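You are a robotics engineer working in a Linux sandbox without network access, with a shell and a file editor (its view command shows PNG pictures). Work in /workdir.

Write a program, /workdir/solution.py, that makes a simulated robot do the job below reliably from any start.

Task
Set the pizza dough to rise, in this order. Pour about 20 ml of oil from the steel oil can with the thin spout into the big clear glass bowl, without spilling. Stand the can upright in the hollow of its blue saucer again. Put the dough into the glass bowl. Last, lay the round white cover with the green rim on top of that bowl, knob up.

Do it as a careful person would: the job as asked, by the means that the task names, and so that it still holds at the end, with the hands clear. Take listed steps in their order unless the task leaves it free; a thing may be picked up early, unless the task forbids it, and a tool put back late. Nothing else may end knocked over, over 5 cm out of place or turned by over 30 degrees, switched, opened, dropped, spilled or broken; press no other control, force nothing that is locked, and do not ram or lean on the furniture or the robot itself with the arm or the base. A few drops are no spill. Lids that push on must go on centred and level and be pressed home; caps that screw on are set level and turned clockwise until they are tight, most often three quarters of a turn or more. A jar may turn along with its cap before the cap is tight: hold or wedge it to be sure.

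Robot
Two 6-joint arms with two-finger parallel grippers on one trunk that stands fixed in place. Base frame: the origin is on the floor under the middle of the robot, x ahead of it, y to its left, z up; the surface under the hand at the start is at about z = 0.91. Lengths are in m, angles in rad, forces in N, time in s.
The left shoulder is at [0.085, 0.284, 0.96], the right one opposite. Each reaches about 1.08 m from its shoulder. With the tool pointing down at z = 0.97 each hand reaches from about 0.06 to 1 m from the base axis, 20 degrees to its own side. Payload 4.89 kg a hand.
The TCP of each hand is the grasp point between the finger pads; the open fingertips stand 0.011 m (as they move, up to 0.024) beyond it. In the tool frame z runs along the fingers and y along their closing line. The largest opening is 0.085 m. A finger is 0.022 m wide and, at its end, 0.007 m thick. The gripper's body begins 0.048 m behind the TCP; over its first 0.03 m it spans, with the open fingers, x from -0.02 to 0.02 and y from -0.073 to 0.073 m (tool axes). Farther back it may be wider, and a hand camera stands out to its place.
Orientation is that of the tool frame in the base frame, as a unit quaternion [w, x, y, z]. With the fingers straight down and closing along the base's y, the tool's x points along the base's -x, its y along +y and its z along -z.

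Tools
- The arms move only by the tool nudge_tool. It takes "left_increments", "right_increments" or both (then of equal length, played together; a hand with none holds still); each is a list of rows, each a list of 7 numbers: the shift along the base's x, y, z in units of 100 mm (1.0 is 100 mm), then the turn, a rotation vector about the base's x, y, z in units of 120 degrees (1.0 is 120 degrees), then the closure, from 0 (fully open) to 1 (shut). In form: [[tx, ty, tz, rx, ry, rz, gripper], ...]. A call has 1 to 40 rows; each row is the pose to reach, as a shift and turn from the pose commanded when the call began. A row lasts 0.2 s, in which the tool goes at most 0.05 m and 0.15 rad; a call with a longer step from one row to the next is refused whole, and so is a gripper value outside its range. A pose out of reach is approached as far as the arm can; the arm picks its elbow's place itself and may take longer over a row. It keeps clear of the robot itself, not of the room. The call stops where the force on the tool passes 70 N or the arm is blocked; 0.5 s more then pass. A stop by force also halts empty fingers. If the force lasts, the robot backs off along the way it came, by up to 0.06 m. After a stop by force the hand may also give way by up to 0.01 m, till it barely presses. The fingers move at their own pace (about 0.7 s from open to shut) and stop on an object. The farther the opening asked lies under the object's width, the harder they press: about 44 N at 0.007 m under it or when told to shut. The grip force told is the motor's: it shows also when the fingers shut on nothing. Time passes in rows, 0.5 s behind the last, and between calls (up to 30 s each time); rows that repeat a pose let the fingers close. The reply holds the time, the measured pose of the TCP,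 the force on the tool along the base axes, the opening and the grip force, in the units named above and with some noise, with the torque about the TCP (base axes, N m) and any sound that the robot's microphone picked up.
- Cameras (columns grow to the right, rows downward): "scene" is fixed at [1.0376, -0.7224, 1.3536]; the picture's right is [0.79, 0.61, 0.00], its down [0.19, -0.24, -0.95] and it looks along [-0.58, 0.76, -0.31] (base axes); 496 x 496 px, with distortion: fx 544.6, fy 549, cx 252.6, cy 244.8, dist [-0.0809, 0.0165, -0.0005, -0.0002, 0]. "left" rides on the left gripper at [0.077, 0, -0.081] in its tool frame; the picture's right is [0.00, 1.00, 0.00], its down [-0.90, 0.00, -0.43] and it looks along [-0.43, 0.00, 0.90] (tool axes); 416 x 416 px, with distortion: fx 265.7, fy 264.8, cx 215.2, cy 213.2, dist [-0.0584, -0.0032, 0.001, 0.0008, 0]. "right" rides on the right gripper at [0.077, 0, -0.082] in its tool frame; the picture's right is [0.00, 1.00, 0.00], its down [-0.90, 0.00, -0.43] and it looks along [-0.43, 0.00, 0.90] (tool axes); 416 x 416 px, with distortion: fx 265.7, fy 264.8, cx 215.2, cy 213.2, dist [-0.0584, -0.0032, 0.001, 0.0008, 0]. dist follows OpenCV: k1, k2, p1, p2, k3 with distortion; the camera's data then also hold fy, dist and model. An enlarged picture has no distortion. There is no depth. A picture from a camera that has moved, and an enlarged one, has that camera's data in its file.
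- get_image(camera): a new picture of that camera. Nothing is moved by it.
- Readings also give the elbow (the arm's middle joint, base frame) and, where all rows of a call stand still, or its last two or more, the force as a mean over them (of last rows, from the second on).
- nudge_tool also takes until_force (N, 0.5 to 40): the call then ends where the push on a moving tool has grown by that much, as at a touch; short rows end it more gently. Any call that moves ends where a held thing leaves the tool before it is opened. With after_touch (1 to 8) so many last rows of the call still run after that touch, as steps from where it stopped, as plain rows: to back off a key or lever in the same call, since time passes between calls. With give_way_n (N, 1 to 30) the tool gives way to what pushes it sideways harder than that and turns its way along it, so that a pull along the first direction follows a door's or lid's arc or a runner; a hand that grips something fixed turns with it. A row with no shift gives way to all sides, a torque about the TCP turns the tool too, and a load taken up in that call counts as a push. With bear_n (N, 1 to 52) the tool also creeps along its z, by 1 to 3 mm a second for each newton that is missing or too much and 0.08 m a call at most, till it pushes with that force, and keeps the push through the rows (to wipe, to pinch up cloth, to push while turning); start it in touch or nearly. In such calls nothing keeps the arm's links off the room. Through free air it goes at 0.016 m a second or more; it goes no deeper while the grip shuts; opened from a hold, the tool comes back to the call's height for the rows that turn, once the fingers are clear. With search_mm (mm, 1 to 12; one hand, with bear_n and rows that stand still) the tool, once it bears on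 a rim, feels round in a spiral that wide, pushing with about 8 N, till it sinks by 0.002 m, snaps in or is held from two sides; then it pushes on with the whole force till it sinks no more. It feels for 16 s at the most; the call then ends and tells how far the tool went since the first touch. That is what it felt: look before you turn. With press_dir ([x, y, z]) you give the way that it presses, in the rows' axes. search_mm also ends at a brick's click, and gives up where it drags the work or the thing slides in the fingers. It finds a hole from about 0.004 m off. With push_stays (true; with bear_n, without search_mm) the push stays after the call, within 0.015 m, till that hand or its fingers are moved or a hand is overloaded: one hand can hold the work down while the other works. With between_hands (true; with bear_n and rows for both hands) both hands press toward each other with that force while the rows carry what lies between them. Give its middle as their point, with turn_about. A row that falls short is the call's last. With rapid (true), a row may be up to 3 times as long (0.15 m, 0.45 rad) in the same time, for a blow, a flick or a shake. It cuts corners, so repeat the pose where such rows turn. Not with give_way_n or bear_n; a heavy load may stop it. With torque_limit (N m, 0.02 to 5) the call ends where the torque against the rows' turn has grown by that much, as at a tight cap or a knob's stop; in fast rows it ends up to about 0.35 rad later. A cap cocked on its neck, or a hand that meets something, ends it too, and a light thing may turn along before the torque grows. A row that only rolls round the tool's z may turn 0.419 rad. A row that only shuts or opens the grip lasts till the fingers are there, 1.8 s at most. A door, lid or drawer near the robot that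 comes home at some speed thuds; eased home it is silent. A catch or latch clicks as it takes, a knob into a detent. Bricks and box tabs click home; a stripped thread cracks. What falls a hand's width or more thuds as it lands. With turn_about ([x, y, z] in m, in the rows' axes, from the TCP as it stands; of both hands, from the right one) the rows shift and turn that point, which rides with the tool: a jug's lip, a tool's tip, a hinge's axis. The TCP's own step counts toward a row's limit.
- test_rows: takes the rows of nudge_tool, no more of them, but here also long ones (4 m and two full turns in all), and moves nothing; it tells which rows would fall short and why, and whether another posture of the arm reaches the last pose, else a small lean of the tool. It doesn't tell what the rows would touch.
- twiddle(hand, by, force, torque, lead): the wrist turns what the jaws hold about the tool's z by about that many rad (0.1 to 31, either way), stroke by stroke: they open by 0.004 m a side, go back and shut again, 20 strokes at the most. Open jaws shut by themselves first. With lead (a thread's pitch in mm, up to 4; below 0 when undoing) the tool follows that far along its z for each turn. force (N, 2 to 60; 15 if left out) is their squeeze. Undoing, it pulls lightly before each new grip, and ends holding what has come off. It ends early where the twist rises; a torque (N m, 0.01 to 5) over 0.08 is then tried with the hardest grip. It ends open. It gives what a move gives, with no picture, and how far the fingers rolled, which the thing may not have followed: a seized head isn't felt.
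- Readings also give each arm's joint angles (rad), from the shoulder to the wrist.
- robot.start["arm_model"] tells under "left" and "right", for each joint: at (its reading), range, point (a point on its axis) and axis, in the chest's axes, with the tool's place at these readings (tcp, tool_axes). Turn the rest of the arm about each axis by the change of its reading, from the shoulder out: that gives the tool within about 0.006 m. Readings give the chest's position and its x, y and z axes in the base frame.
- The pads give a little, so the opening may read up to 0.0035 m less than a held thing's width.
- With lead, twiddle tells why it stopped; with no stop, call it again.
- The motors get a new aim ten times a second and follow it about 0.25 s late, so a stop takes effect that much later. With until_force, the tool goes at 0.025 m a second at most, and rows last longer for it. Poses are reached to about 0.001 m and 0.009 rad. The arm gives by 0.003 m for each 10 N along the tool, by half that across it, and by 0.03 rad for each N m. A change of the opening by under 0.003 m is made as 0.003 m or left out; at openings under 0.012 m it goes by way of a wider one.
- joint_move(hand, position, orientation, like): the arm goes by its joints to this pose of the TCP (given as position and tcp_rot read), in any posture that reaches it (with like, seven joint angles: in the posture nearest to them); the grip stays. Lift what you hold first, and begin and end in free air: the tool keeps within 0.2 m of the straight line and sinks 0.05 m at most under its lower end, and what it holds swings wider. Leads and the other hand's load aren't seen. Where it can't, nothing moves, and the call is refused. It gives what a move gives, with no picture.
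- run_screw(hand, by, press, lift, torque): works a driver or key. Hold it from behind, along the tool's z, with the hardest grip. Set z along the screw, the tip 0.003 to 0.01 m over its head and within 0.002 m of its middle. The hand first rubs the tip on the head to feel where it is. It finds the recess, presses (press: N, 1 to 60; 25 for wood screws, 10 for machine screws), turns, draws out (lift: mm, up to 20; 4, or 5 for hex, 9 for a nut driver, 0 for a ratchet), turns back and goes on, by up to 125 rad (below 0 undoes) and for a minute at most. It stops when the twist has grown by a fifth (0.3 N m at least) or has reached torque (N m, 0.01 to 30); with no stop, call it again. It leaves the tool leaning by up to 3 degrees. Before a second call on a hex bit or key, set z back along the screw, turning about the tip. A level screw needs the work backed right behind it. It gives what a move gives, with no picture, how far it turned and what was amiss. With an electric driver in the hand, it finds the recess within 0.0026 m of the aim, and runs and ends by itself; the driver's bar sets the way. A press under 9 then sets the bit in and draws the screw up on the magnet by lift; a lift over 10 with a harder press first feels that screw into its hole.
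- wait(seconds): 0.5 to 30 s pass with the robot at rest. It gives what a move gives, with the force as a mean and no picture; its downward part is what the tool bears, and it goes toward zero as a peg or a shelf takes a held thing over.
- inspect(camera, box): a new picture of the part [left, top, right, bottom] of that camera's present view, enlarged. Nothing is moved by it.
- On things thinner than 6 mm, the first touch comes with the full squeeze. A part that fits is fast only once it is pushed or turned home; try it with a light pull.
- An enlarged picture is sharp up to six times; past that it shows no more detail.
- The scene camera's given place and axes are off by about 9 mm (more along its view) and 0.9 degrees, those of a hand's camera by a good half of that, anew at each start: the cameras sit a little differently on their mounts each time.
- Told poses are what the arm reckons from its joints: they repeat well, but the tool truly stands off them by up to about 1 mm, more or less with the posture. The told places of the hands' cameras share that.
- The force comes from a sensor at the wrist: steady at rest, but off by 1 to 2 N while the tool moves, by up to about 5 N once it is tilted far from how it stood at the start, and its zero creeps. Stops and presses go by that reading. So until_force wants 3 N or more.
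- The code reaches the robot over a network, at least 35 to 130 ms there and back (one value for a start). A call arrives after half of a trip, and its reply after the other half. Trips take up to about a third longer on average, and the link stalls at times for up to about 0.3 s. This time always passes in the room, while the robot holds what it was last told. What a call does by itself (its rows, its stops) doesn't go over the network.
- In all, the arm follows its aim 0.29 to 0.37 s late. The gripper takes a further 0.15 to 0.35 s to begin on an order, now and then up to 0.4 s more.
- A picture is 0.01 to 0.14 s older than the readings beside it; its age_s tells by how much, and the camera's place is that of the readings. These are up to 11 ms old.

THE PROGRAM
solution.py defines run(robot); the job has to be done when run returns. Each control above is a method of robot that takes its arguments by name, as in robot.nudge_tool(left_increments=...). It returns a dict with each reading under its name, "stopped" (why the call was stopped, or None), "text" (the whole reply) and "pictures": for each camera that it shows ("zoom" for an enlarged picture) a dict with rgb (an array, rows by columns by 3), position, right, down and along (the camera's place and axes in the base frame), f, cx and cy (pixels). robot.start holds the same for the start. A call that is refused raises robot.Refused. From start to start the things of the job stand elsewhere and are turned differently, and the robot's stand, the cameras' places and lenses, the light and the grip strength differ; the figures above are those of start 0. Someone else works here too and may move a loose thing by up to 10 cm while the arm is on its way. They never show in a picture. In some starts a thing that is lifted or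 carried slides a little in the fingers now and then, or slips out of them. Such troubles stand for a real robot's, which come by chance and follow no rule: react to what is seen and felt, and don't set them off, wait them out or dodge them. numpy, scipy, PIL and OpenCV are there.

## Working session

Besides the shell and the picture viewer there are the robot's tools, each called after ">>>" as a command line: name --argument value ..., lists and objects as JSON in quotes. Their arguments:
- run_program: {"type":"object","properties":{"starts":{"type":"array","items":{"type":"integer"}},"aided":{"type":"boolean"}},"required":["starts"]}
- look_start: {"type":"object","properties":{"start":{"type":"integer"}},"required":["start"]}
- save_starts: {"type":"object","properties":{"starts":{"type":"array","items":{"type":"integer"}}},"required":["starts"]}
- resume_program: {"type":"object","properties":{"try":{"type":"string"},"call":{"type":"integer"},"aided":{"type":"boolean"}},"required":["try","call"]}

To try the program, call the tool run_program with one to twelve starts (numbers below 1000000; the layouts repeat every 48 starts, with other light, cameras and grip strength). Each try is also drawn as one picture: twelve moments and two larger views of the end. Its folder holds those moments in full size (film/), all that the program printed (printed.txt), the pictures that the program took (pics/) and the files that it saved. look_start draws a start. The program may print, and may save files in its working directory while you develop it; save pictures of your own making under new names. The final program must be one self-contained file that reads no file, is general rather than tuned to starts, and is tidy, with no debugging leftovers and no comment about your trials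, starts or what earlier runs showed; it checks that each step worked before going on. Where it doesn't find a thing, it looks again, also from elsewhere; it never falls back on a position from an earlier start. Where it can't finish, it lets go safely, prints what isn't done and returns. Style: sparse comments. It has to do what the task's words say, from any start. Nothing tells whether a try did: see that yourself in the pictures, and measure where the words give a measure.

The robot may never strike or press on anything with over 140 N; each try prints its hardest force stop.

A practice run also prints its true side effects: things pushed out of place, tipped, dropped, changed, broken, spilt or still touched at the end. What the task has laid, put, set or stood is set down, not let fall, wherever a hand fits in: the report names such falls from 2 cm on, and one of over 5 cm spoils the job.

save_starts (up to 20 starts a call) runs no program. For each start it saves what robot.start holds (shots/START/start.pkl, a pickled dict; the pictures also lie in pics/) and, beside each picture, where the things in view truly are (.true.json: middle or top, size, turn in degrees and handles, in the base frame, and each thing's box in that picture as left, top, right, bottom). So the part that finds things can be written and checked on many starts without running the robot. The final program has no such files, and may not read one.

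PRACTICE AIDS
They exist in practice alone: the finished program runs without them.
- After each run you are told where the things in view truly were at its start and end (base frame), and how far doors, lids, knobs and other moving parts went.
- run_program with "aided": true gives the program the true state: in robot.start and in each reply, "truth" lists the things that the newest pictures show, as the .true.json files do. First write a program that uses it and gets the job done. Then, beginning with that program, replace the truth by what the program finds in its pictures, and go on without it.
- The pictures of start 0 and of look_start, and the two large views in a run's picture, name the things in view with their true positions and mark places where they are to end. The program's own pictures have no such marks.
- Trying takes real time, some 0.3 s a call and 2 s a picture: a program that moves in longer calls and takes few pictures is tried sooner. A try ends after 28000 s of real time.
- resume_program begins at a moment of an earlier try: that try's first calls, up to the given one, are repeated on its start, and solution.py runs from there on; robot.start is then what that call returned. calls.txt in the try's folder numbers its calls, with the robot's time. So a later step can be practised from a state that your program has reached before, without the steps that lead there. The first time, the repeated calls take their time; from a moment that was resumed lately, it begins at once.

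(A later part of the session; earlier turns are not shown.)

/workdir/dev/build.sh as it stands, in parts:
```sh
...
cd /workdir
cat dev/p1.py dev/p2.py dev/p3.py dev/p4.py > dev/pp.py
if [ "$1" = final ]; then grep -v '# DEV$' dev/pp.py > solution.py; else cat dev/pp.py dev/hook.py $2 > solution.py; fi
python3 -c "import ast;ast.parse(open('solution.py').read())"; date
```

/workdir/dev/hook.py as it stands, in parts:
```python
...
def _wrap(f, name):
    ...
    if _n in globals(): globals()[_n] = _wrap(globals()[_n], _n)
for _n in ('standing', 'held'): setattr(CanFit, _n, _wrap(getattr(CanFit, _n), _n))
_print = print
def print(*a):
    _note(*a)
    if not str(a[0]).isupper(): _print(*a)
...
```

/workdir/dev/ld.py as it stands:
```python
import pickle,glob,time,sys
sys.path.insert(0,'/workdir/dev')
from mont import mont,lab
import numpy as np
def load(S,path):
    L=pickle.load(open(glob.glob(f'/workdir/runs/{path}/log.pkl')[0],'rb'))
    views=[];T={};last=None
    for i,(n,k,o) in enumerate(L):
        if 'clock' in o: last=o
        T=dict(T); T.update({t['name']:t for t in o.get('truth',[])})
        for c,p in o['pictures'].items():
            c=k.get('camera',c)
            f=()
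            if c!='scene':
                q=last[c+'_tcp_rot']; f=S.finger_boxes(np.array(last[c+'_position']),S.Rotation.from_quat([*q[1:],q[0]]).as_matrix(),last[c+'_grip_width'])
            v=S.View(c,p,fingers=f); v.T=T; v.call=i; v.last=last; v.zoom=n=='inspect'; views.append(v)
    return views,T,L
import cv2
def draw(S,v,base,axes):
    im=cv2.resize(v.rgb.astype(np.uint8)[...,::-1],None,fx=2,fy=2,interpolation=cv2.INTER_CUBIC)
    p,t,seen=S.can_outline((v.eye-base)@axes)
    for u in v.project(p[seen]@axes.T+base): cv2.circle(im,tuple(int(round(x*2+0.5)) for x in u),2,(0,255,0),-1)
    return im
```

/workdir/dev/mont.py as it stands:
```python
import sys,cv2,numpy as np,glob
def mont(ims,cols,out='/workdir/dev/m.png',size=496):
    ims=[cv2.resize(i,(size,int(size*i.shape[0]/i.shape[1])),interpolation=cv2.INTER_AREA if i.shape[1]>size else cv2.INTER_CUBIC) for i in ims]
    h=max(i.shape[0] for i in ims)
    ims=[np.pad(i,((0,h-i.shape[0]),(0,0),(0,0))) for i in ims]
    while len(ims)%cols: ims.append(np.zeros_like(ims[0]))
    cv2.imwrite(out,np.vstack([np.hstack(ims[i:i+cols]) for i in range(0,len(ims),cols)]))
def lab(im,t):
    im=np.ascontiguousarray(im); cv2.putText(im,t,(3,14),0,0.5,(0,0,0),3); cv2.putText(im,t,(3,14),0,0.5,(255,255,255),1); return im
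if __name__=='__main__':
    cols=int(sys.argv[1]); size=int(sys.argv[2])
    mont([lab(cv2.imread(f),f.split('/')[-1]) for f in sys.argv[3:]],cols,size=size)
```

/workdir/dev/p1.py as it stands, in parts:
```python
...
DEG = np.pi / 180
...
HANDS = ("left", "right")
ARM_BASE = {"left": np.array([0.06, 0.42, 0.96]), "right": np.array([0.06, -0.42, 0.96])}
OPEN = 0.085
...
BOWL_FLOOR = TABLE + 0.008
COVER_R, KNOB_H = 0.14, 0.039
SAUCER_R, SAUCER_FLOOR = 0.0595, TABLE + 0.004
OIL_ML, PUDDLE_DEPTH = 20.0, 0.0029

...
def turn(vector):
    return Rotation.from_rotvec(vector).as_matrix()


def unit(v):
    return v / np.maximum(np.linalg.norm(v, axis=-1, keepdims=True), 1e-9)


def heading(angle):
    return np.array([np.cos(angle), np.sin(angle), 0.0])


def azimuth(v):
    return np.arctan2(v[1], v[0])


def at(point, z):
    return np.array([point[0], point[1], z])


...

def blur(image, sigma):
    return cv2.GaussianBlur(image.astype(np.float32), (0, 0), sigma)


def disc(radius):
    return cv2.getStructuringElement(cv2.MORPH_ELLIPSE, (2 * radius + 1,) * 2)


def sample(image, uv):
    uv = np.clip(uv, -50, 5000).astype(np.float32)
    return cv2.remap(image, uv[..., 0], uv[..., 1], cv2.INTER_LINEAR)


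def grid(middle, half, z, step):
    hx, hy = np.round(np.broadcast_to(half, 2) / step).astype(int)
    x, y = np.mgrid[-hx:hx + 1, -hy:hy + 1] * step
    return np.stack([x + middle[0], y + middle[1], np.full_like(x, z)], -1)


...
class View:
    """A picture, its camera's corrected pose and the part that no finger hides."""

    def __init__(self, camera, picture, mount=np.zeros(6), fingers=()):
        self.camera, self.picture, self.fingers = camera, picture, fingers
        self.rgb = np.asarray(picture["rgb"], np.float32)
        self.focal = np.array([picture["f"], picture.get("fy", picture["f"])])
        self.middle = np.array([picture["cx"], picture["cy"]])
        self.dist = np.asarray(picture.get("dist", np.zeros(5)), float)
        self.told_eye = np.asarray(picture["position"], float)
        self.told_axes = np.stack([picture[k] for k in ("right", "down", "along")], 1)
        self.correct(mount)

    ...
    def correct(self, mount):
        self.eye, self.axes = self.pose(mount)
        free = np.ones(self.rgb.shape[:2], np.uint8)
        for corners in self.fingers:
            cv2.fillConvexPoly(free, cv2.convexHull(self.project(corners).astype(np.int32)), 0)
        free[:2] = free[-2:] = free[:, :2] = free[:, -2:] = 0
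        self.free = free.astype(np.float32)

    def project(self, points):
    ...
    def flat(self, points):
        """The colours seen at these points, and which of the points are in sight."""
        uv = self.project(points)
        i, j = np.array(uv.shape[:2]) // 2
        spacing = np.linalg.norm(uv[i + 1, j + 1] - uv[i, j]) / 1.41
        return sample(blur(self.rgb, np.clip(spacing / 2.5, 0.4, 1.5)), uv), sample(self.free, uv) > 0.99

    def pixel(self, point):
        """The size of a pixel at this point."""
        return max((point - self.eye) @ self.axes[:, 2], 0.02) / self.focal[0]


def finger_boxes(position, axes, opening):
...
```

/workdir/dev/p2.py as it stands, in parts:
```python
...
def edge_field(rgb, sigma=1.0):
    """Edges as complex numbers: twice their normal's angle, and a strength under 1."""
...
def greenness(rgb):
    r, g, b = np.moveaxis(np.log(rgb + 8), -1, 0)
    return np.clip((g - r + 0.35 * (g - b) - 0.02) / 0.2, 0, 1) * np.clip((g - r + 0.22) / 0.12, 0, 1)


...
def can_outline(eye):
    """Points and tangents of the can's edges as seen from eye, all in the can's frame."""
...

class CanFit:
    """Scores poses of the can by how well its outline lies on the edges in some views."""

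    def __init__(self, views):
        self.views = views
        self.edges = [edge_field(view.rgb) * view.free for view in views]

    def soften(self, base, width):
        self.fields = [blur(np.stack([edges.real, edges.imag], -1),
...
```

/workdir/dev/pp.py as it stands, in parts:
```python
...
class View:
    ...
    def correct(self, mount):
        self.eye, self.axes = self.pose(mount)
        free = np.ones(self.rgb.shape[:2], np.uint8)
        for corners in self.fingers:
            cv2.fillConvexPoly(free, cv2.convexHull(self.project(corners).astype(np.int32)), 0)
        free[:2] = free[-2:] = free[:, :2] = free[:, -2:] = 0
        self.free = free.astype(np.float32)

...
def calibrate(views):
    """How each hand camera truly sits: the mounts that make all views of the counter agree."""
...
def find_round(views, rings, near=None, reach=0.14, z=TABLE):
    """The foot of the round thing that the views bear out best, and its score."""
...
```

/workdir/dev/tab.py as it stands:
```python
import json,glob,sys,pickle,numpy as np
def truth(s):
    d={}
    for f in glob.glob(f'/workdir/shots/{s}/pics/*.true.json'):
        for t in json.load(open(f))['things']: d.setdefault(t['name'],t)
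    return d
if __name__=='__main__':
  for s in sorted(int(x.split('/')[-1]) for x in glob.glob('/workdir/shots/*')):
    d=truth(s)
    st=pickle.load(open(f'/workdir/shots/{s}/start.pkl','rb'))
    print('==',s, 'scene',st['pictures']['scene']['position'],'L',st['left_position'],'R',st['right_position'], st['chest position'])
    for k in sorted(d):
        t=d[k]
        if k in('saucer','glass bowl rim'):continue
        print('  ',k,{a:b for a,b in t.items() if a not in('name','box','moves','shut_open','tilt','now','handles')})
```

View /workdir/dev/m.png

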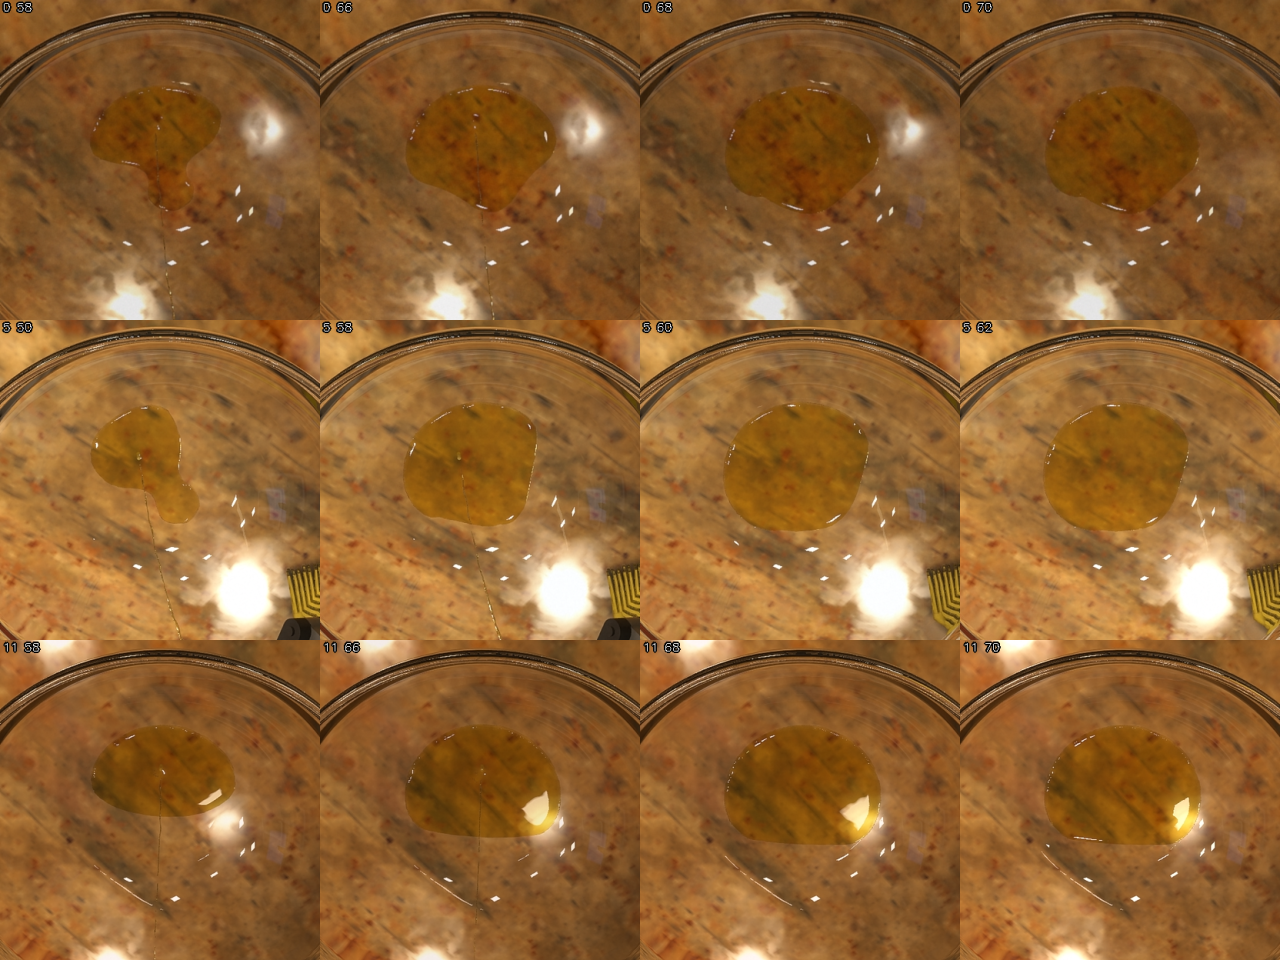

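```bash
cd /workdir; for s in 0 11; do echo == $s; grep -vE "POUR|OIL|Poured" runs/009_start$s/notes.txt | cut -c1-120 | tail -n +5; done; cat > dev/a.py <<'E'
import sys; sys.path.insert(0,'/workdir/dev')
import pp as S, ld, numpy as np, cv2
ims=[]
for s in (0,11):
    V,T,L=ld.load(S,f'009_start{s}')
    for v in [V[-7],V[-6],V[-5]]:
        ims.append(ld.lab(v.rgb.astype(np.uint8)[...,::-1],f'{s} {v.call}'))
    for i in range(len(L)-14,len(L)):
        n,k,o=L[i]
        if 'clock' in o: print(i,n,[o.get(a) for a in ('clock','left_position','left_ft_force','left_wrist_torque','left_grip_width','left_finger_force')])
    print(T['round bowl cover'])
ld.mont(ims,3,size=420)
E
python3 dev/a.py
```

```text
== 0
8 15.6 (24) standing [0.665, 0.2788, 0.914] yaw -114.0 tilt 0.0 0.414
10 18.7 (28) standing [0.6664, 0.2788, 0.914] yaw -114.0 tilt 0.0 0.304
16 30.1 (45) find_round BOWL [0.589, 0.028, 0.91] 0.303
17 30.1 (46) find_round BOWL [0.589, 0.028, 0.91] 0.329
20 30.1 (49) held [0.6401, 0.1284, 1.0446] yaw -116.3 tilt 0.2 0.186
73 60.0 (169) find_round SAUCER [0.664, 0.275, 0.91] 0.465
74 60.0 (170) find_round SAUCER [0.664, 0.277, 0.91] 0.497
77 63.1 (175) find_round SAUCER [0.664, 0.278, 0.91] 0.318
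78 63.1 (177) find_round SAUCER [0.663, 0.273, 0.91] 0.313
81 63.1 (181) held [0.6628, 0.2786, 0.9646] yaw -115.1 tilt 0.1 0.200
83 67.9 (189) STOP stopped in row 8 (left hand): the force on the tool changed by as much as was asked; the commanded po
87 73.9 (200) standing [0.6658, 0.277, 0.914] yaw -112.0 tilt 0.0 0.428
89 77.3 (206) find_dough [0.5691, -0.2683, 0.935] 1.561 0.019
91 79.6 (209) find_dough [0.5682, -0.268, 0.935] 1.585 0.018
95 89.1 (243) DOUGH 0.012 -7.500
98 92.9 (257) find_round BOWL [0.59, 0.028, 0.91] 0.274
100 97.8 (273) STOP stopped in row 9 (right hand): the force on the tool changed by as much as was asked; the commanded 
104 103.9 (300) find_dough [0.5916, 0.0199, 0.953] 1.625 0.020
106 107.0 (304) find_round COVER [0.39, 0.423, 0.91] 0.728
108 109.4 (307) find_round COVER [0.39, 0.423, 0.91] 0.736
113 121.8 (322) find_round BOWL [0.548, 0.09, 0.91] 0.119
114 121.8 (324) find_round BOWL [0.547, 0.09, 0.91] 0.102
116 123.6 (328) find_round BOWL [0.545, 0.072, 0.91] 0.118
117 123.6 (329) find_round BOWL [0.536, 0.081, 0.91] 0.098
119 126.0 (333) find_round BOWL [0.579, 0.087, 0.91] 0.135
120 126.0 (334) find_round BOWL [0.578, 0.088, 0.91] 0.128
120 126.0 (334) Not done: place_cover a thing is no longer to be seen
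120 126.0 (334) END
== 11
8 16.0 (25) standing [0.615, 0.228, 0.914] yaw -114.0 tilt 0.0 0.415
10 19.3 (30) standing [0.6156, 0.2268, 0.914] yaw -113.0 tilt 0.0 0.317
16 31.0 (47) find_round BOWL [0.381, -0.073, 0.91] 0.300
17 31.0 (48) find_round BOWL [0.381, -0.073, 0.91] 0.328
20 31.0 (51) held [0.4595, 0.0002, 1.0408] yaw -144.2 tilt 3.0 0.195
73 66.0 (181) find_round SAUCER [0.614, 0.227, 0.91] 0.470
74 66.0 (182) find_round SAUCER [0.613, 0.228, 0.91] 0.502
77 69.3 (188) find_round SAUCER [0.614, 0.229, 0.91] 0.314
78 69.3 (189) find_round SAUCER [0.613, 0.224, 0.91] 0.316
81 69.3 (192) held [0.6128, 0.2301, 0.9629] yaw -116.0 tilt 1.8 0.174
83 74.0 (198) STOP stopped in row 6 (left hand): the force on the tool changed by as much as was asked; the commanded po
87 80.2 (207) standing [0.6144, 0.2266, 0.914] yaw -116.0 tilt 0.0 0.438
89 83.7 (212) find_dough [0.5188, -0.3181, 0.935] 1.560 0.019
91 86.1 (215) find_dough [0.5184, -0.3165, 0.935] 1.589 0.018
95 96.5 (239) DOUGH 0.015 -8.300
98 100.4 (252) find_round BOWL [0.38, -0.074, 0.91] 0.281
100 105.4 (268) STOP stopped in row 8 (right hand): the force on the tool changed by as much as was asked; the commanded
104 111.7 (290) find_dough [0.381, -0.0701, 0.953] 1.565 0.019
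106 114.9 (294) find_round COVER [0.31, 0.423, 0.91] 0.730
108 117.2 (298) find_round COVER [0.31, 0.422, 0.91] 0.730
113 130.7 (313) find_round BOWL [0.383, -0.077, 0.91] 0.128
114 130.7 (315) find_round BOWL [0.382, -0.077, 0.91] 0.132
116 132.4 (318) find_round BOWL [0.308, -0.018, 0.91] 0.124
117 132.4 (319) find_round BOWL [0.306, -0.016, 0.91] 0.107
119 135.9 (323) find_round BOWL [0.428, -0.074, 0.91] 0.136
120 135.9 (325) find_round BOWL [0.424, -0.072, 0.91] 0.121
120 135.9 (325) Not done: place_cover a thing is no longer to be seen
120 135.9 (325) END
107 nudge_tool [109.4, [0.389, 0.4232, 1.0203], [0.2, -0.4, 0.3], [0.08, 0.01, -0.01], 0.0851, 0.2]
109 nudge_tool [111.7, [0.3886, 0.4228, 0.9499], [0.1, -0.2, 0.9], [0.01, -0.01, 0.0], 0.0851, 0.1]
110 nudge_tool [113.6, [0.3886, 0.4227, 0.9501], [-0.1, -1.3, 2.0], [-0.05, -0.12, 0.02], 0.0383, 44.0]
111 nudge_tool [116.8, [0.4283, 0.423, 1.109], [0.3, -1.0, -2.1], [0.22, 0.04, -0.02], 0.0383, 43.5]
112 nudge_tool [121.8, [0.589, 0.0279, 1.1085], [0.3, -0.1, -2.1], [-0.01, -0.01, -0.01], 0.0383, 43.9]
115 nudge_tool [123.6, [0.5889, 0.0279, 1.1089], [0.7, -0.4, -1.5], [0.06, 0.07, 0.02], 0.0383, 44.4]
118 nudge_tool [126.0, [0.5888, 0.0276, 1.1089], [0.2, -0.6, -1.6], [0.06, 0.01, 0.02], 0.0383, 43.9]
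{'name': 'round bowl cover', 'centre': [0.588, 0.028, 1.087], 'size': [0.281, 0.279, 0.041], 'yaw': -176.0, 'tilt': 0, 'foot_top_z': [1.066, 1.109]}
107 nudge_tool [117.2, [0.3088, 0.423, 1.0201], [-1.3, 0.7, -0.7], [-0.05, -0.16, -0.04], 0.0851, 0.1]
109 nudge_tool [119.7, [0.3094, 0.4223, 0.9499], [-1.1, 0.8, -0.9], [-0.05, -0.13, -0.01], 0.0851, 0.0]
110 nudge_tool [121.4, [0.3095, 0.4223, 0.9501], [-1.6, 0.2, -0.7], [-0.03, -0.47, -0.15], 0.0385, 28.9]
111 nudge_tool [124.8, [0.3499, 0.4221, 1.1087], [-0.9, 0.8, -2.8], [-0.04, -0.11, -0.04], 0.0385, 28.8]
112 nudge_tool [130.7, [0.3797, -0.0738, 1.1084], [0.6, 0.0, -1.4], [-0.02, 0.1, 0.02], 0.0385, 28.7]
115 nudge_tool [132.4, [0.3792, -0.0737, 1.1087], [0.3, 0.1, -1.6], [-0.02, 0.05, 0.01], 0.0385, 28.9]
118 nudge_tool [135.9, [0.3793, -0.0738, 1.1087], [0.6, -0.2, -1.0], [0.01, 0.1, 0.04], 0.0385, 28.8]
{'name': 'round bowl cover', 'centre': [0.38, -0.073, 1.083], 'size': [0.281, 0.279, 0.041], 'yaw': 4.0, 'tilt': 4, 'foot_top_z': [1.052, 1.115]}
```

View /workdir/dev/m.png

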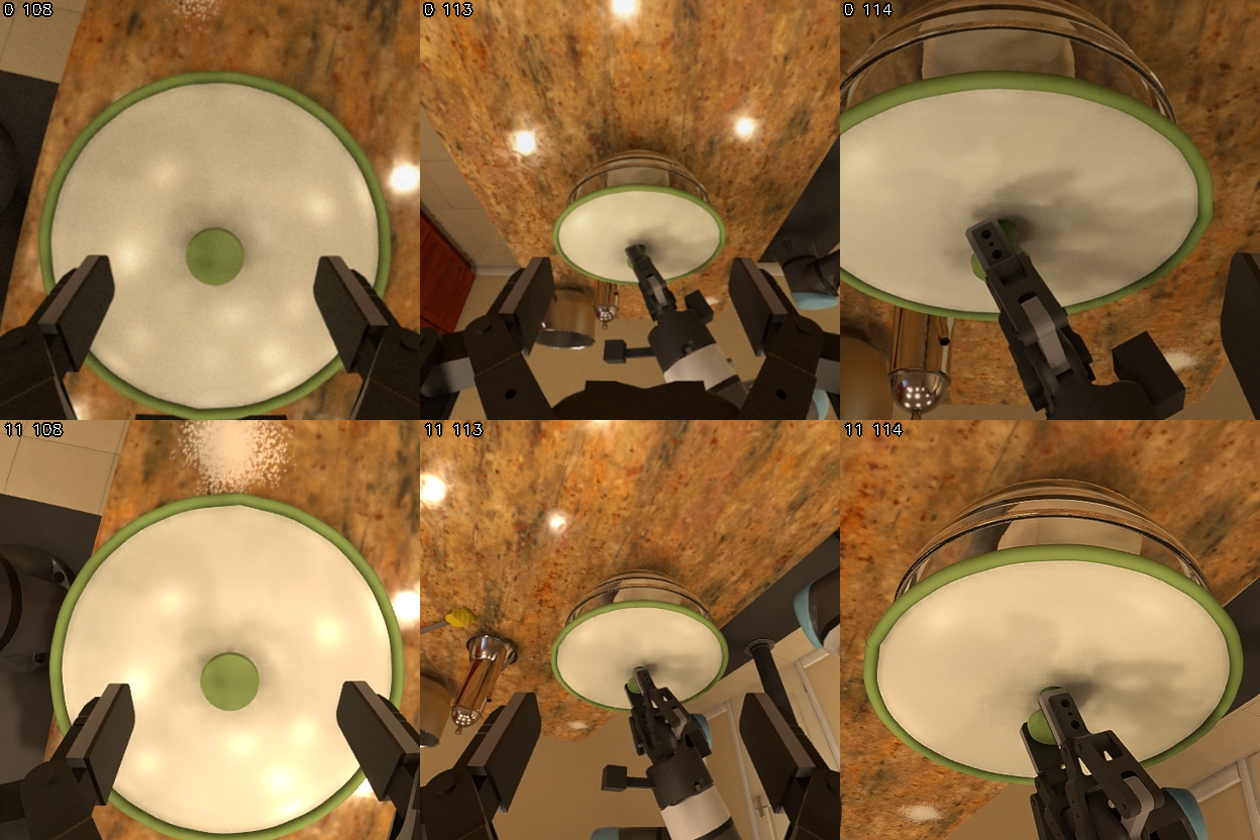

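```bash
cd /workdir; cp -r dev dev_bak1; python3 - <<'E'
import re
p=open('dev/p1.py').read()
p=p.replace('OIL_ML, PUDDLE_DEPTH = 20.0, 0.0029','OIL_ML, PUDDLE_DEPTH = 20.0, 0.0033')
p=p.replace('''    """A picture, its camera's corrected pose and the part that no finger hides."""

    def __init__(self, camera, picture, mount=np.zeros(6), fingers=()):
        self.camera, self.picture, self.fingers = camera, picture, fingers''','''    """A picture, its camera's corrected pose and the part that none of the convex screens hides."""

    def __init__(self, camera, picture, mount=np.zeros(6), screens=()):
        self.camera, self.screens = camera, screens''')
p=p.replace('for corners in self.fingers:','for corners in self.screens:')
p=p.replace('''def blur(image''','''def circle(radius, z, count=48):
    return np.array([radius * heading(angle) + z * Z for angle in np.arange(count) * 2 * np.pi / count])


def blur(image''')
open('dev/p1.py','w').write(p)

p=open('dev/p2.py').read()
a=p.index('class CanFit:')
p=p[:a]+'''class Fit:
    """Searches for the pose of a thing that scores best in some views."""

    def __init__(self, views):
        self.views = views
        self.sharp = self.fields = [self.evidence(view) for view in views]

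    def soften(self, foot, width):
        self.fields = [blur(field, max(0.6, width / view.pixel(foot + self.middle)))
                       for view, field in zip(self.views, self.sharp)]

    def best(self, poses, shifts):
        scores = np.array([self.score(foot + shifts, axes) for foot, axes in poses])
        i, j = np.unravel_index(scores.argmax(), scores.shape)
        return poses[i][0] + shifts[j], poses[i][1], float(scores[i, j])

    def loose(self, foot, axes, pivot):
        """The foot, axes and score of the thing, which may have slid and swung about pivot."""
        cube = np.array([*itertools.product((0, -1, 1, -2, 2), repeat=3)], float)
        arm = (foot - pivot) @ axes
        for width, step, swing in ((0.004, 0.005, 4), (0.002, 0.003, 3), (0.0015, 0.002, 2), (0.0006, 0.0007, 1)):
            self.soften(foot, width)
            for axis in self.swings:
                turned = [turn(k * swing * DEG * axes[:, axis]) @ axes for k in (0, -1, 1, -2, 2)]
                foot, axes, score = self.best([(pivot + pose @ arm, pose) for pose in turned], cube * step)
                pivot = foot - axes @ arm
        return foot, axes, score


class CanFit(Fit):
    """Scores by how well the can's outline lies on the pictures' edges."""
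    middle, swings, least = 0.1 * Z, (0, 2, 1), 0.13
    hull = np.r_[circle(0.054, 0), circle(0.036, 0.21)]

    def evidence(self, view):
        edges = edge_field(view.rgb) * view.free
        return np.stack([edges.real, edges.imag], -1)

    def score(self, feet, axes):
        total = 0
        for view, field in zip(self.views, self.fields):
            points, tangents, seen = can_outline((view.eye - feet.mean(0)) @ axes)
            points, tangents = points[seen] @ axes.T + feet[:, None], tangents[seen] @ axes.T
            uv = view.project(points)
            along = unit(view.project(points + 0.001 * tangents) - uv)
            normal = (along[..., 0] - 1j * along[..., 1]) ** 2
            found = sample(field, uv)
            total = total + (found[..., 0] * normal.real + found[..., 1] * normal.imag).sum(1) / len(seen)
        return total / len(self.views)

    def standing(self, foot, yaw=0.0, yaw_reach=np.pi, far=False):
        """The foot, axes and score of the upright can near this foot, or up to 0.12 m from it."""
        axes = turn(yaw * Z)
        stages = (0.003, 0.12, 0.005, 15), (0.0015, 0.012, 0.002, 4), (0.0006, 0.0024, 0.0006, 1)
        for width, reach, step, swing in stages[0 if far else 1:]:
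            self.soften(foot, width)
            span = yaw_reach if swing > 1 else 5 * DEG
            poses = [(foot, turn(change * Z) @ axes) for change in np.arange(-span, span + 1e-6, swing * DEG)]
            foot, axes, score = self.best(poses, grid((0, 0), reach, 0, step).reshape(-1, 3))
        return foot, axes, score


class CoverFit(Fit):
    """Scores by how much green lies under the cover's rim."""
    middle, swings, least = 0 * Z, (0, 1), 0.25
    hull = np.r_[circle(COVER_R + 0.004, -0.006), circle(COVER_R + 0.004, 0.016)]
    rim = np.r_[circle(0.1315, 0.005), circle(0.1385, 0.005), circle(0.135, 0.0015), circle(0.135, 0.0085)]

    def evidence(self, view):
        return greenness(view.rgb) * view.free

    def score(self, feet, axes):
        points = self.rim @ axes.T + feet[:, None]
        return np.mean([sample(field, view.project(points)).mean(1)
                        for view, field in zip(self.views, self.fields)], 0)


def puddle_gain(before, now, bowl):
    """Millilitres added to the bowl's floor. Oil takes out blue light and spreads to an even depth."""
    points = grid(bowl, 0.075, BOWL_FLOOR, 0.001)
    floor = np.linalg.norm(points - at(bowl, BOWL_FLOOR), axis=-1) < 0.066
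    old, new = (blur(view.flat(points)[0], 0.8) for view in (before, now))
    change = np.log((new + 4) / (old + 4))
    tint = change[..., 0] - change[..., 2]
    tint -= np.median(tint[~floor])
    glare = cv2.dilate((np.maximum(old, new)[..., 2] > 150).astype(np.uint8), disc(1))
    tint = np.where(glare, blur(tint * (1 - glare), 4) / (blur(1 - glare, 4) + 1e-6), tint) * floor
    if np.sum(tint > 0.3) < 30:
        return 0.0
    least = max(0.3, 0.45 * np.median(tint[tint > 0.3]))
    wet, dried = (cv2.morphologyEx(cv2.morphologyEx(mask.astype(np.uint8), cv2.MORPH_OPEN, disc(2)),
                                   cv2.MORPH_CLOSE, disc(4)).sum(dtype=float)
                  for mask in (tint > least, tint < -least))
    return (wet - dried) * PUDDLE_DEPTH
'''
open('dev/p2.py','w').write(p)
p=open('dev/ld.py').read().replace('fingers=f','screens=f'); open('dev/ld.py','w').write(p)
p=open('dev/hook.py').read().replace("for _n in ('standing', 'held'): setattr(CanFit, _n, _wrap(getattr(CanFit, _n), _n))","CanFit.standing = _wrap(CanFit.standing, 'standing'); Fit.loose = _wrap(Fit.loose, 'loose')"); open('dev/hook.py','w').write(p)
E
cat > dev/p3.py <<'E'


# ---------------------------------------------------------------- arms

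class Failed(Exception):
    """A step didn't work."""


def posture(hand, position, axes):
    """The shoulder's outward swing, the arm's stretch and the wrist's roll that a pose takes."""
    side = 1 if hand == "left" else -1
    wrist = position - 0.242 * axes[:, 2] - ARM_BASE[hand]
    swing = azimuth(wrist) + side * np.arcsin(0.127 / max(np.hypot(*wrist[:2]), 0.127))
    normal = heading(swing + np.pi / 2)
    link = unit(np.cross(axes[:, 2], normal))
    stretch = np.linalg.norm(wrist - normal * (wrist @ normal) - 0.1 * link)
    return side * swing, stretch, np.arctan2(link @ axes[:, 1], -link @ axes[:, 0])


def strain(hand, position, axes):
    """Above 0 where a pose is out of easy reach, or swings the shoulder out against the counter."""
    swing, stretch, roll = posture(hand, position, axes)
    return max(0.0, swing - 0.27, 5 * (stretch - 0.78), 5 * (0.2 - stretch), abs(roll) - 2.85)


def glide(hand, start, end, step, swing):
    """Rows from one pose to the next, the way round that spares the wrist's stop."""
    vector = Rotation.from_matrix(end[1] @ start[1].T).as_rotvec()

    def poses(twist, shares):
        return [(start[0] + (end[0] - start[0]) * t, turn(vector * t) @ start[1] @ turn(twist * t * Z))
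                for t in shares]
    rolls = [posture(hand, *pose)[2] for pose in poses(0, np.linspace(0, 1, 5))]
    twist = rolls[-1] - np.unwrap(rolls)[-1]
    angle = np.linalg.norm(vector + twist * start[1][:, 2])
    count = int(max(np.linalg.norm(end[0] - start[0]) / step, angle / swing)) + 1
    return poses(twist, np.arange(1, count + 1) / count)


class Arms:
    """Moves along paths of poses, grips, and takes corrected pictures."""

    def __init__(self, robot):
        self.robot, self.state = robot, robot.start
        self.aim = {hand: self.measured(hand) for hand in HANDS}
        self.opening_asked = dict.fromkeys(HANDS, OPEN)
        self.working = None  # the hand that has to reach its aims; the other only watches
        self.mounts = {hand: np.zeros(6) for hand in HANDS}
        self.cameras = {}
        for hand in HANDS:
            view, (position, axes) = View(hand, robot.start["pictures"][hand]), self.aim[hand]
            self.cameras[hand] = (view.eye - position) @ axes, axes.T @ view.axes

    def measured(self, hand):
        w, x, y, z = self.state[hand + "_tcp_rot"]
        return np.array(self.state[hand + "_position"]), Rotation.from_quat([x, y, z, w]).as_matrix()

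    def opening(self, hand):
        return self.state[hand + "_grip_width"]

    def lift_force(self, hand):
        return self.state.get(hand + "_mean force", self.state[hand + "_ft_force"])[2]

    def view(self, hand, picture, screens=()):
        fingers = finger_boxes(*self.measured(hand), self.opening(hand))
        return View(hand, picture, self.mounts[hand], [*fingers, *screens])

    def look(self, hand, screens=()):
        return self.view(hand, self.robot.get_image(camera=hand)["pictures"][hand], screens)

    def zoom(self, view, point, radius, screens=()):
        """An enlarged picture of the space round point, from where view was taken."""
        size = view.rgb.shape[0]
        half = np.clip(radius / view.pixel(point), size / 12, size / 2)
        u, v = np.clip(view.project(point), half, size - half)
        box = [int(u - half), int(v - half), int(u + half), int(v + half)]
        return self.view(view.camera, self.robot.inspect(camera=view.camera, box=box)["pictures"]["zoom"], screens)

    def row(self, hand, position, axes):
        start, start_axes = self.aim[hand]
        vector = Rotation.from_matrix(axes @ start_axes.T).as_rotvec()
        return np.r_[(position - start) * 10, vector / (120 * DEG), 1 - self.opening_asked[hand] / OPEN].tolist()

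    def move(self, left=(), right=(), step=0.04, swing=0.14, rest=1, touch=None):
        """Follows the paths. With touch it ends at that force, and tells whether it did."""
        poses = {hand: [pose for start, end in zip([self.aim[hand], *path], path)
                        for pose in glide(hand, start, end, step, swing)]
                 for hand, path in zip(HANDS, (left, right)) if path}
        count = max(map(len, poses.values())) + rest
        for first in range(0, count, 40):
            parts = {hand: (path + count * path[-1:])[first:min(first + 40, count)] for hand, path in poses.items()}
            order = {hand + "_increments": [self.row(hand, *pose) for pose in part] for hand, part in parts.items()}
            self.state = self.robot.nudge_tool(**order, **({"until_force": touch} if touch else {}))
            stopped = self.state["stopped"]
            short = [hand for hand, part in parts.items() if stopped or self.off_aim(hand, *part[-1])]
            for hand, part in parts.items():
                self.aim[hand] = self.measured(hand) if hand in short else part[-1]
            if stopped and touch and "as was asked" in stopped:
                return True
            if stopped or self.working in short:
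                raise Failed(stopped or f"the {self.working} hand fell short of its aim")
        return False

    def off_aim(self, hand, position, axes):
        reached, reached_axes = self.measured(hand)
        give = 0.012 + 0.0005 * np.linalg.norm(self.state[hand + "_ft_force"])
        return (np.linalg.norm(reached - position) > give
                or Rotation.from_matrix(axes @ reached_axes.T).magnitude() > 0.1)

    def shift(self, hand, vector, **how):
        position, axes = self.aim[hand]
        return self.move(**{hand: [(position + vector, axes)]}, **how)

    def grip(self, hand, opening):
        self.opening_asked[hand] = opening
        self.shift(hand, 0 * Z)
        return self.opening(hand)

    def viewpoint(self, hand, target, bearing, offset, height):
        """A pose within easy reach that shows the target, from as near that bearing as may be."""
        camera, camera_axes = self.cameras[hand]
        poses = []
        for change in sorted(np.arange(-75, 76, 15) * DEG, key=abs):
            for distance in (offset, offset + 0.08):
                out = heading(bearing + change)
                tilt = np.arctan2(distance, height) + 8 * DEG  # keeps the target clear of the fingers
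                along, down = -np.sin(tilt) * out - np.cos(tilt) * Z, -np.cos(tilt) * out + np.sin(tilt) * Z
                axes = np.stack([np.cross(down, along), down, along], 1) @ camera_axes.T
                axes = Rotation.from_matrix(axes).as_matrix()
                poses.append((target + distance * out + height * Z - axes @ camera, axes))
        return min(poses, key=lambda pose: strain(hand, *pose))
E
grep -E "short|reach" runs/009_start5/notes.txt; cat dev/p1.py dev/p2.py dev/p3.py > dev/pp.py; cat > dev/a.py <<'E'
import sys; sys.path.insert(0,'/workdir/dev')
import pp as S, ld, numpy as np, cv2
V,T,L=ld.load(S,f'009_start5')
print(L[-1][2]['text'][-700:]); print(L[-1][2]['stopped'])
for s in (5,4):
  V,T,L=ld.load(S,f'009_start{s}')
  for i,(n,k,o) in enumerate(L):
    if 'clock' in o and (i<20 or i>62) and i%3==0 or i==len(L)-1:
        out=[]
        for h in S.HANDS:
            q=o[h+'_tcp_rot']; R=S.Rotation.from_quat([*q[1:],q[0]]).as_matrix()
            out+= [np.round(S.posture(h,np.array(o[h+'_position']),R),2), np.array(o[h+'_joint angles'])[[0,3,6]].round(2)]
        print(i,*out)
    if o['stopped']: print(o['stopped'])
E
python3 dev/a.py
```

```text
88 99.6 (240) Not done: place_dough the right hand fell short of its aim
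.918, 1.197, 1.262, -1.375]
left_elbow: [0.1519, 0.4282, 1.375]
right_position: [0.7128, 0.0602, 1.1451]
right_tcp_rot: [0.004, -0.705, 0.709, -0.004]
right_ft_force: [0.0, -0.1, -7.8]
right_wrist_torque: [0.01, 0.03, 0.0]
right_grip_width: 0.01
right_finger_force: 33.5
right_joint angles: [0.469, 1.012, 0.0, 0.021, 1.044, 1.576, -1.096]
right_elbow: [0.3779, -0.2509, 1.1861]
right hand out of reach, approached as far as the arm can: row 16 (row 16: joint 3 at its end (1 is at the shoulder); short by 0.006 m and 0.0 rad)
right joints allow a turn about the tool's z of: [4.014, -1.92]
chest position: [0.0002, 0.0002, 0.96]
chest axes: [[1.0, 0.0, -0.0002], [0.0, 1.0, 0.0], [0.0002, 0.0, 1.0]]
None
0 [0.2  0.61 0.2 ] [-0.22  1.46 -0.22] [-0.57  0.66  0.57] [0.55 1.26 0.55]
9 [0.25 0.34 0.35] [-0.27  2.3  -0.36] [ 0.13  0.67 -0.13] [-0.15  1.23 -0.15]
12 [0.2  0.34 0.22] [-0.22  2.28 -0.23] [ 0.13  0.67 -0.13] [-0.15  1.23 -0.15]
15 [-0.17  0.52 -0.04] [0.15 1.78 0.04] [-0.47  0.78 -0.13] [ 0.46  0.6  -0.14]
63 [0.2  0.4  0.22] [-0.22  2.12 -0.23] [-0.47  0.78 -0.13] [ 0.46  0.6  -0.14]
75 [0.19 0.34 0.21] [-0.21  2.29 -0.22] [-0.58  0.76 -0.52] [ 0.57  0.78 -0.53]
stopped in row 7 (left hand): the force on the tool changed by as much as was asked; the commanded pose now lies on the row's line, as far along as the tool got
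78 [0.15 0.57 0.34] [-0.16  1.61 -0.36] [-0.58  0.76 -0.52] [ 0.57  0.78 -0.53]
84 [0.15 0.73 1.36] [-0.17  0.92 -1.38] [-0.15  0.49 -1.41] [ 0.13  1.87 -1.43]
87 [0.15 0.73 1.36] [-0.17  0.92 -1.38] [-0.14  0.52 -1.42] [ 0.13  1.75 -1.43]
88 [0.15 0.73 1.36] [-0.17  0.92 -1.38] [-0.48  0.82 -1.09] [ 0.47  0.02 -1.1 ]
0 [-0.1   0.63 -0.1 ] [0.09 1.4  0.09] [-0.43  0.63  0.43] [0.42 1.38 0.42]
9 [0.11 0.32 0.39] [-0.13  2.35 -0.41] [ 0.13  0.67 -0.13] [-0.14  1.23 -0.15]
12 [0.04 0.32 0.22] [-0.06  2.35 -0.24] [ 0.13  0.67 -0.13] [-0.14  1.23 -0.15]
15 [-0.29  0.56  0.09] [ 0.28  1.62 -0.09] [-0.22  0.72 -0.65] [ 0.21  0.97 -0.66]
63 [-0.31  0.57  0.08] [ 0.29  1.6  -0.09] [-0.22  0.72 -0.65] [ 0.21  0.97 -0.66]
66 [0.01 0.39 0.2 ] [-0.03  2.16 -0.22] [-0.38  0.72 -0.99] [ 0.37  0.98 -1.  ]
69 [0.01 0.34 0.2 ] [-0.03  2.3  -0.22] [-0.38  0.72 -0.98] [ 0.37  0.98 -1.  ]
stopped in row 8 (left hand): the force on the tool changed by as much as was asked; the commanded pose now lies on the row's line, as far along as the tool got
78 [-0.    0.32  0.2 ] [-0.02  2.35 -0.21] [-0.38  0.72 -0.98] [ 0.37  0.98 -1.  ]
84 [-0.1   0.73  1.1 ] [ 0.09  0.92 -1.11] [ 0.05  0.44 -1.63] [-0.07  2.   -1.65]
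87 [-0.1   0.73  1.1 ] [ 0.09  0.92 -1.11] [ 0.05  0.42 -1.63] [-0.07  2.07 -1.65]
90 [-0.1   0.73  1.1 ] [ 0.09  0.92 -1.11] [-0.35  0.77 -1.23] [ 0.34  0.72 -1.24]
93 [-0.1   0.73  1.1 ] [ 0.09  0.92 -1.11] [-0.35  0.7  -1.23] [ 0.34  1.07 -1.24]
stopped in row 7 (right hand): the force on the tool changed by as much as was asked; the commanded pose now lies on the row's line, as far along as the tool got
96 [-0.1   0.73  1.1 ] [ 0.09  0.92 -1.11] [-0.35  0.73 -1.23] [ 0.34  0.92 -1.24]
99 [-0.1   0.5   1.17] [ 0.08  1.83 -1.2 ] [ 0.13  0.67 -0.13] [-0.15  1.24 -0.15]
105 [-0.09  0.35  1.18] [ 0.07  2.27 -1.2 ] [ 0.13  0.67 -0.13] [-0.15  1.24 -0.15]
stopped in row 6 (left hand): the held thing left the tool; the commanded pose is now the measured one
```

```bash
cd /workdir; cat > dev/a.py <<'E'
import sys; sys.path.insert(0,'/workdir/dev')
import pp as S, ld, numpy as np, cv2
V,T,L=ld.load(S,f'009_start4')
W={v.call:v for v in V}
m,_=S.calibrate([v for v in V if v.camera!='scene' and v.call<=6])
for v in V:
    if v.camera!='scene': v.correct(m[v.camera])
bowl=np.array([0.708,-0.053,0.91])
pts=S.grid(bowl,0.075,S.BOWL_FLOOR,0.001); r=np.linalg.norm(pts-S.at(bowl,S.BOWL_FLOOR),axis=-1)
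old=W[23].flat(pts)[0]
for c in (24,30,40,60,62,64):
    ch=np.log((W[c].flat(pts)[0]+4)/(old+4))
    print(c,np.median(ch[r<0.03],0).round(2),np.median(ch[r>0.066],0).round(2),S.puddle_gain(W[23],W[c],bowl), S.find_round([W[c]],S.BOWL,bowl,0.004), S.find_round([W[c]],S.BOWL,bowl+[0.02,0,0],0.004)[1])
print([ (round(k,3),ch[abs(r-k)<0.0006][:,0].mean().round(2)) for k in np.arange(0.048,0.062,0.001)])
E
python3 dev/a.py; ls runs/00[2-6]*/pics | grep -c zoom; for d in runs/00[2-8]*; do echo $d $(ls $d/pics | grep -c zoom.png); done; python3 dev/tab.py | head -30
```

```text
24 [0.01 0.01 0.01] [0.01 0.01 0.01] 0.0 (array([ 0.707, -0.053,  0.91 ]), 0.34001386165618896) 0.14116844534873962
30 [0.07 0.08 0.08] [0.06 0.06 0.07] 0.0 (array([ 0.707, -0.053,  0.91 ]), 0.3386462926864624) 0.14478713274002075
40 [0.01 0.01 0.01] [-0.02 -0.02 -0.02] 0.0 (array([ 0.707, -0.053,  0.91 ]), 0.34836915135383606) 0.14051568508148193
60 [-0.   -0.08 -0.95] [-0.02 -0.02 -0.02] 20.7999 (array([ 0.708, -0.054,  0.91 ]), 0.34947669506073) 0.13941973447799683
62 [-0.17 -0.15 -0.23] [0.01 0.01 0.01] 0.0 (array([ 0.708, -0.054,  0.91 ]), 0.3459121584892273) 0.1448366940021515
64 [-0.24 -0.22 -0.31] [-0.03 -0.03 -0.03] 0.0 (array([ 0.707, -0.053,  0.91 ]), 0.34116628766059875) 0.13971677422523499
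[(np.float64(0.048), np.float32(-0.25)), (np.float64(0.049), np.float32(-0.26)), (np.float64(0.05), np.float32(-0.28)), (np.float64(0.051), np.float32(-0.3)), (np.float64(0.052), np.float32(-0.32)), (np.float64(0.053), np.float32(-0.34)), (np.float64(0.054), np.float32(-0.37)), (np.float64(0.055), np.float32(-0.42)), (np.float64(0.056), np.float32(-0.42)), (np.float64(0.057), np.float32(-0.29)), (np.float64(0.058), np.float32(-0.14)), (np.float64(0.059), np.float32(-0.07)), (np.float64(0.06), np.float32(-0.06)), (np.float64(0.061), np.float32(-0.05))]
188
runs/002_start7 5
runs/003_start7 30
runs/004_start7 46
runs/005_start6 8
runs/006_start6 5
runs/007_start52 1
runs/007_start53 1
runs/007_start57 1
runs/007_start58 1
runs/007_start59 1
runs/007_start65 1
runs/008_start11 1
runs/008_start4 1
== 0 scene [ 1.0376 -0.7224  1.3536] L [0.4354, 0.3526, 1.2712] R [0.3849, -0.0477, 1.262] [0.0001, -0.0, 0.9601]
   blue saucer {'centre': [0.665, 0.278, 0.92], 'size': [0.119, 0.119, 0.02], 'yaw': -90.0, 'foot_top_z': [0.91, 0.93]}
   glass mixing bowl {'centre': [0.59, 0.028, 0.965], 'size': [0.25, 0.25, 0.111], 'yaw': -3.0, 'foot_top_z': [0.91, 1.021]}
   oil can lid {'centre': [0.665, 0.278, 1.094], 'axis': [-0.91, 0.41, 0.0], 'pivot': [0.679, 0.309, 1.083]}
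   pizza dough {'centre': [0.568, -0.271, 0.933], 'corners': [[0.62, -0.213, 0.933], [0.537, -0.188, 0.934], [0.52, -0.328, 0.932], [0.589, -0.356, 0.925]], 'top_z': 0.961}
   round bowl cover {'centre': [0.389, 0.422, 0.929], 'size': [0.281, 0.279, 0.041], 'yaw': -81.0, 'foot_top_z': [0.908, 0.949]}
   steel oil can {'centre': [0.663, 0.273, 0.998], 'size': [0.151, 0.104, 0.169], 'yaw': -114.0, 'foot_top_z': [0.914, 1.083]}
== 1 scene [ 0.9628 -0.7864  1.4605] L [0.3634, 0.1365, 1.3165] R [0.4389, -0.1797, 1.2308] [-0.0001, 0.0001, 0.96]
   glass mixing bowl {'centre': [0.573, -0.082, 0.965], 'size': [0.25, 0.25, 0.111], 'yaw': 174.0, 'foot_top_z': [0.91, 1.021]}
   oil can lid {'centre': [0.715, 0.228, 1.094], 'axis': [-0.91, 0.41, 0.0], 'pivot': [0.729, 0.259, 1.083]}
   pizza dough {'centre': [0.618, -0.321, 0.933], 'corners': [[0.67, -0.263, 0.933], [0.587, -0.238, 0.934], [0.57, -0.378, 0.932], [0.639, -0.405, 0.925]], 'top_z': 0.961}
   round bowl cover {'centre': [0.411, 0.279, 0.929], 'size': [0.281, 0.279, 0.041], 'yaw': 155.0, 'foot_top_z': [0.908, 0.949]}
   steel oil can {'centre': [0.713, 0.223, 0.998], 'size': [0.151, 0.104, 0.169], 'yaw': -114.0, 'foot_top_z': [0.914, 1.083]}
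== 2 scene [ 0.5456 -0.8918  1.3375] L [0.4662, 0.3105, 1.2677] R [0.3771, -0.0915, 1.2312] [0.0001, -0.0001, 0.9599]
   blue saucer {'centre': [0.665, 0.278, 0.92], 'size': [0.119, 0.119, 0.02], 'yaw': -90.0, 'foot_top_z': [0.91, 0.93]}
   glass mixing bowl {'centre': [0.439, -0.021, 0.965], 'size': [0.25, 0.25, 0.111], 'yaw': -3.0, 'foot_top_z': [0.91, 1.021]}
   oil can lid {'centre': [0.665, 0.278, 1.094], 'axis': [-0.91, 0.41, 0.0], 'pivot': [0.679, 0.309, 1.083]}
   pizza dough {'centre': [0.568, -0.271, 0.933], 'corners': [[0.62, -0.213, 0.933], [0.537, -0.188, 0.934], [0.52, -0.328, 0.932], [0.589, -0.356, 0.925]], 'top_z': 0.961}
   round bowl cover {'centre': [0.388, 0.451, 0.929], 'size': [0.281, 0.279, 0.041], 'yaw': -24.0, 'foot_top_z': [0.908, 0.949]}
   steel oil can {'centre': [0.663, 0.273, 0.998], 'size': [0.151, 0.104, 0.169], 'yaw': -114.0, 'foot_top_z': [0.914, 1.083]}
== 3 scene [ 1.6536 -0.6848  1.423 ] L [0.3466, 0.1756, 1.3368] R [0.4479, -0.1564, 1.2315] [-0.0001, -0.0, 0.9599]
   glass mixing bowl {'centre': [0.738, -0.003, 0.965], 'size': [0.25, 0.25, 0.111], 'yaw': 78.0, 'foot_top_z': [0.91, 1.021]}
   oil can lid {'centre': [0.665, 0.278, 1.094], 'axis': [-0.91, 0.41, 0.0], 'pivot': [0.679, 0.309, 1.083]}
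   pizza dough {'centre': [0.568, -0.271, 0.933], 'corners': [[0.62, -0.213, 0.933], [0.537, -0.188, 0.934], [0.52, -0.328, 0.932], [0.589, -0.356, 0.925]], 'top_z': 0.961}
   round bowl cover {'centre': [0.358, 0.48, 0.929], 'size': [0.281, 0.279, 0.041], 'yaw': -112.0, 'foot_top_z': [0.908, 0.949]}
   steel oil can {'centre': [0.663, 0.273, 0.998], 'size': [0.151, 0.104, 0.169], 'yaw': -114.0, 'foot_top_z': [0.914, 1.083]}
== 4 scene [ 0.3214 -0.9251  1.4461] L [0.504, 0.2462, 1.2308] R [0.362, -0.1389, 1.2774] [-0.0, 0.0001, 0.96]
   blue saucer {'centre': [0.615, 0.228, 0.92], 'size': [0.119, 0.119, 0.02], 'yaw': -90.0, 'foot_top_z': [0.91, 0.93]}
   brush bristles {'centre': [0.683, 0.139, 0.916], 'axis': [0.76, -0.65, 0.0], 'pivot': [0.695, 0.153, 0.917]}
   glass mixing bowl {'centre': [0.708, -0.054, 0.965], 'size': [0.25, 0.25, 0.111], 'yaw': 68.0, 'foot_top_z': [0.91, 1.021]}Traceback (most recent call last):
  File "/workdir/dev/tab.py", line 15, in <module>
    print('  ',k,{a:b for a,b in t.items() if a not in('name','box','moves','shut_open','tilt','now','handles')})
    ~~~~~^^^^^^^^^^^^^^^^^^^^^^^^^^^^^^^^^^^^^^^^^^^^^^^^^^^^^^^^^^^^^^^^^^^^^^^^^^^^^^^^^^^^^^^^^^^^^^^^^^^^^^^^
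BrokenPipeError: [Errno 32] Broken pipe
```

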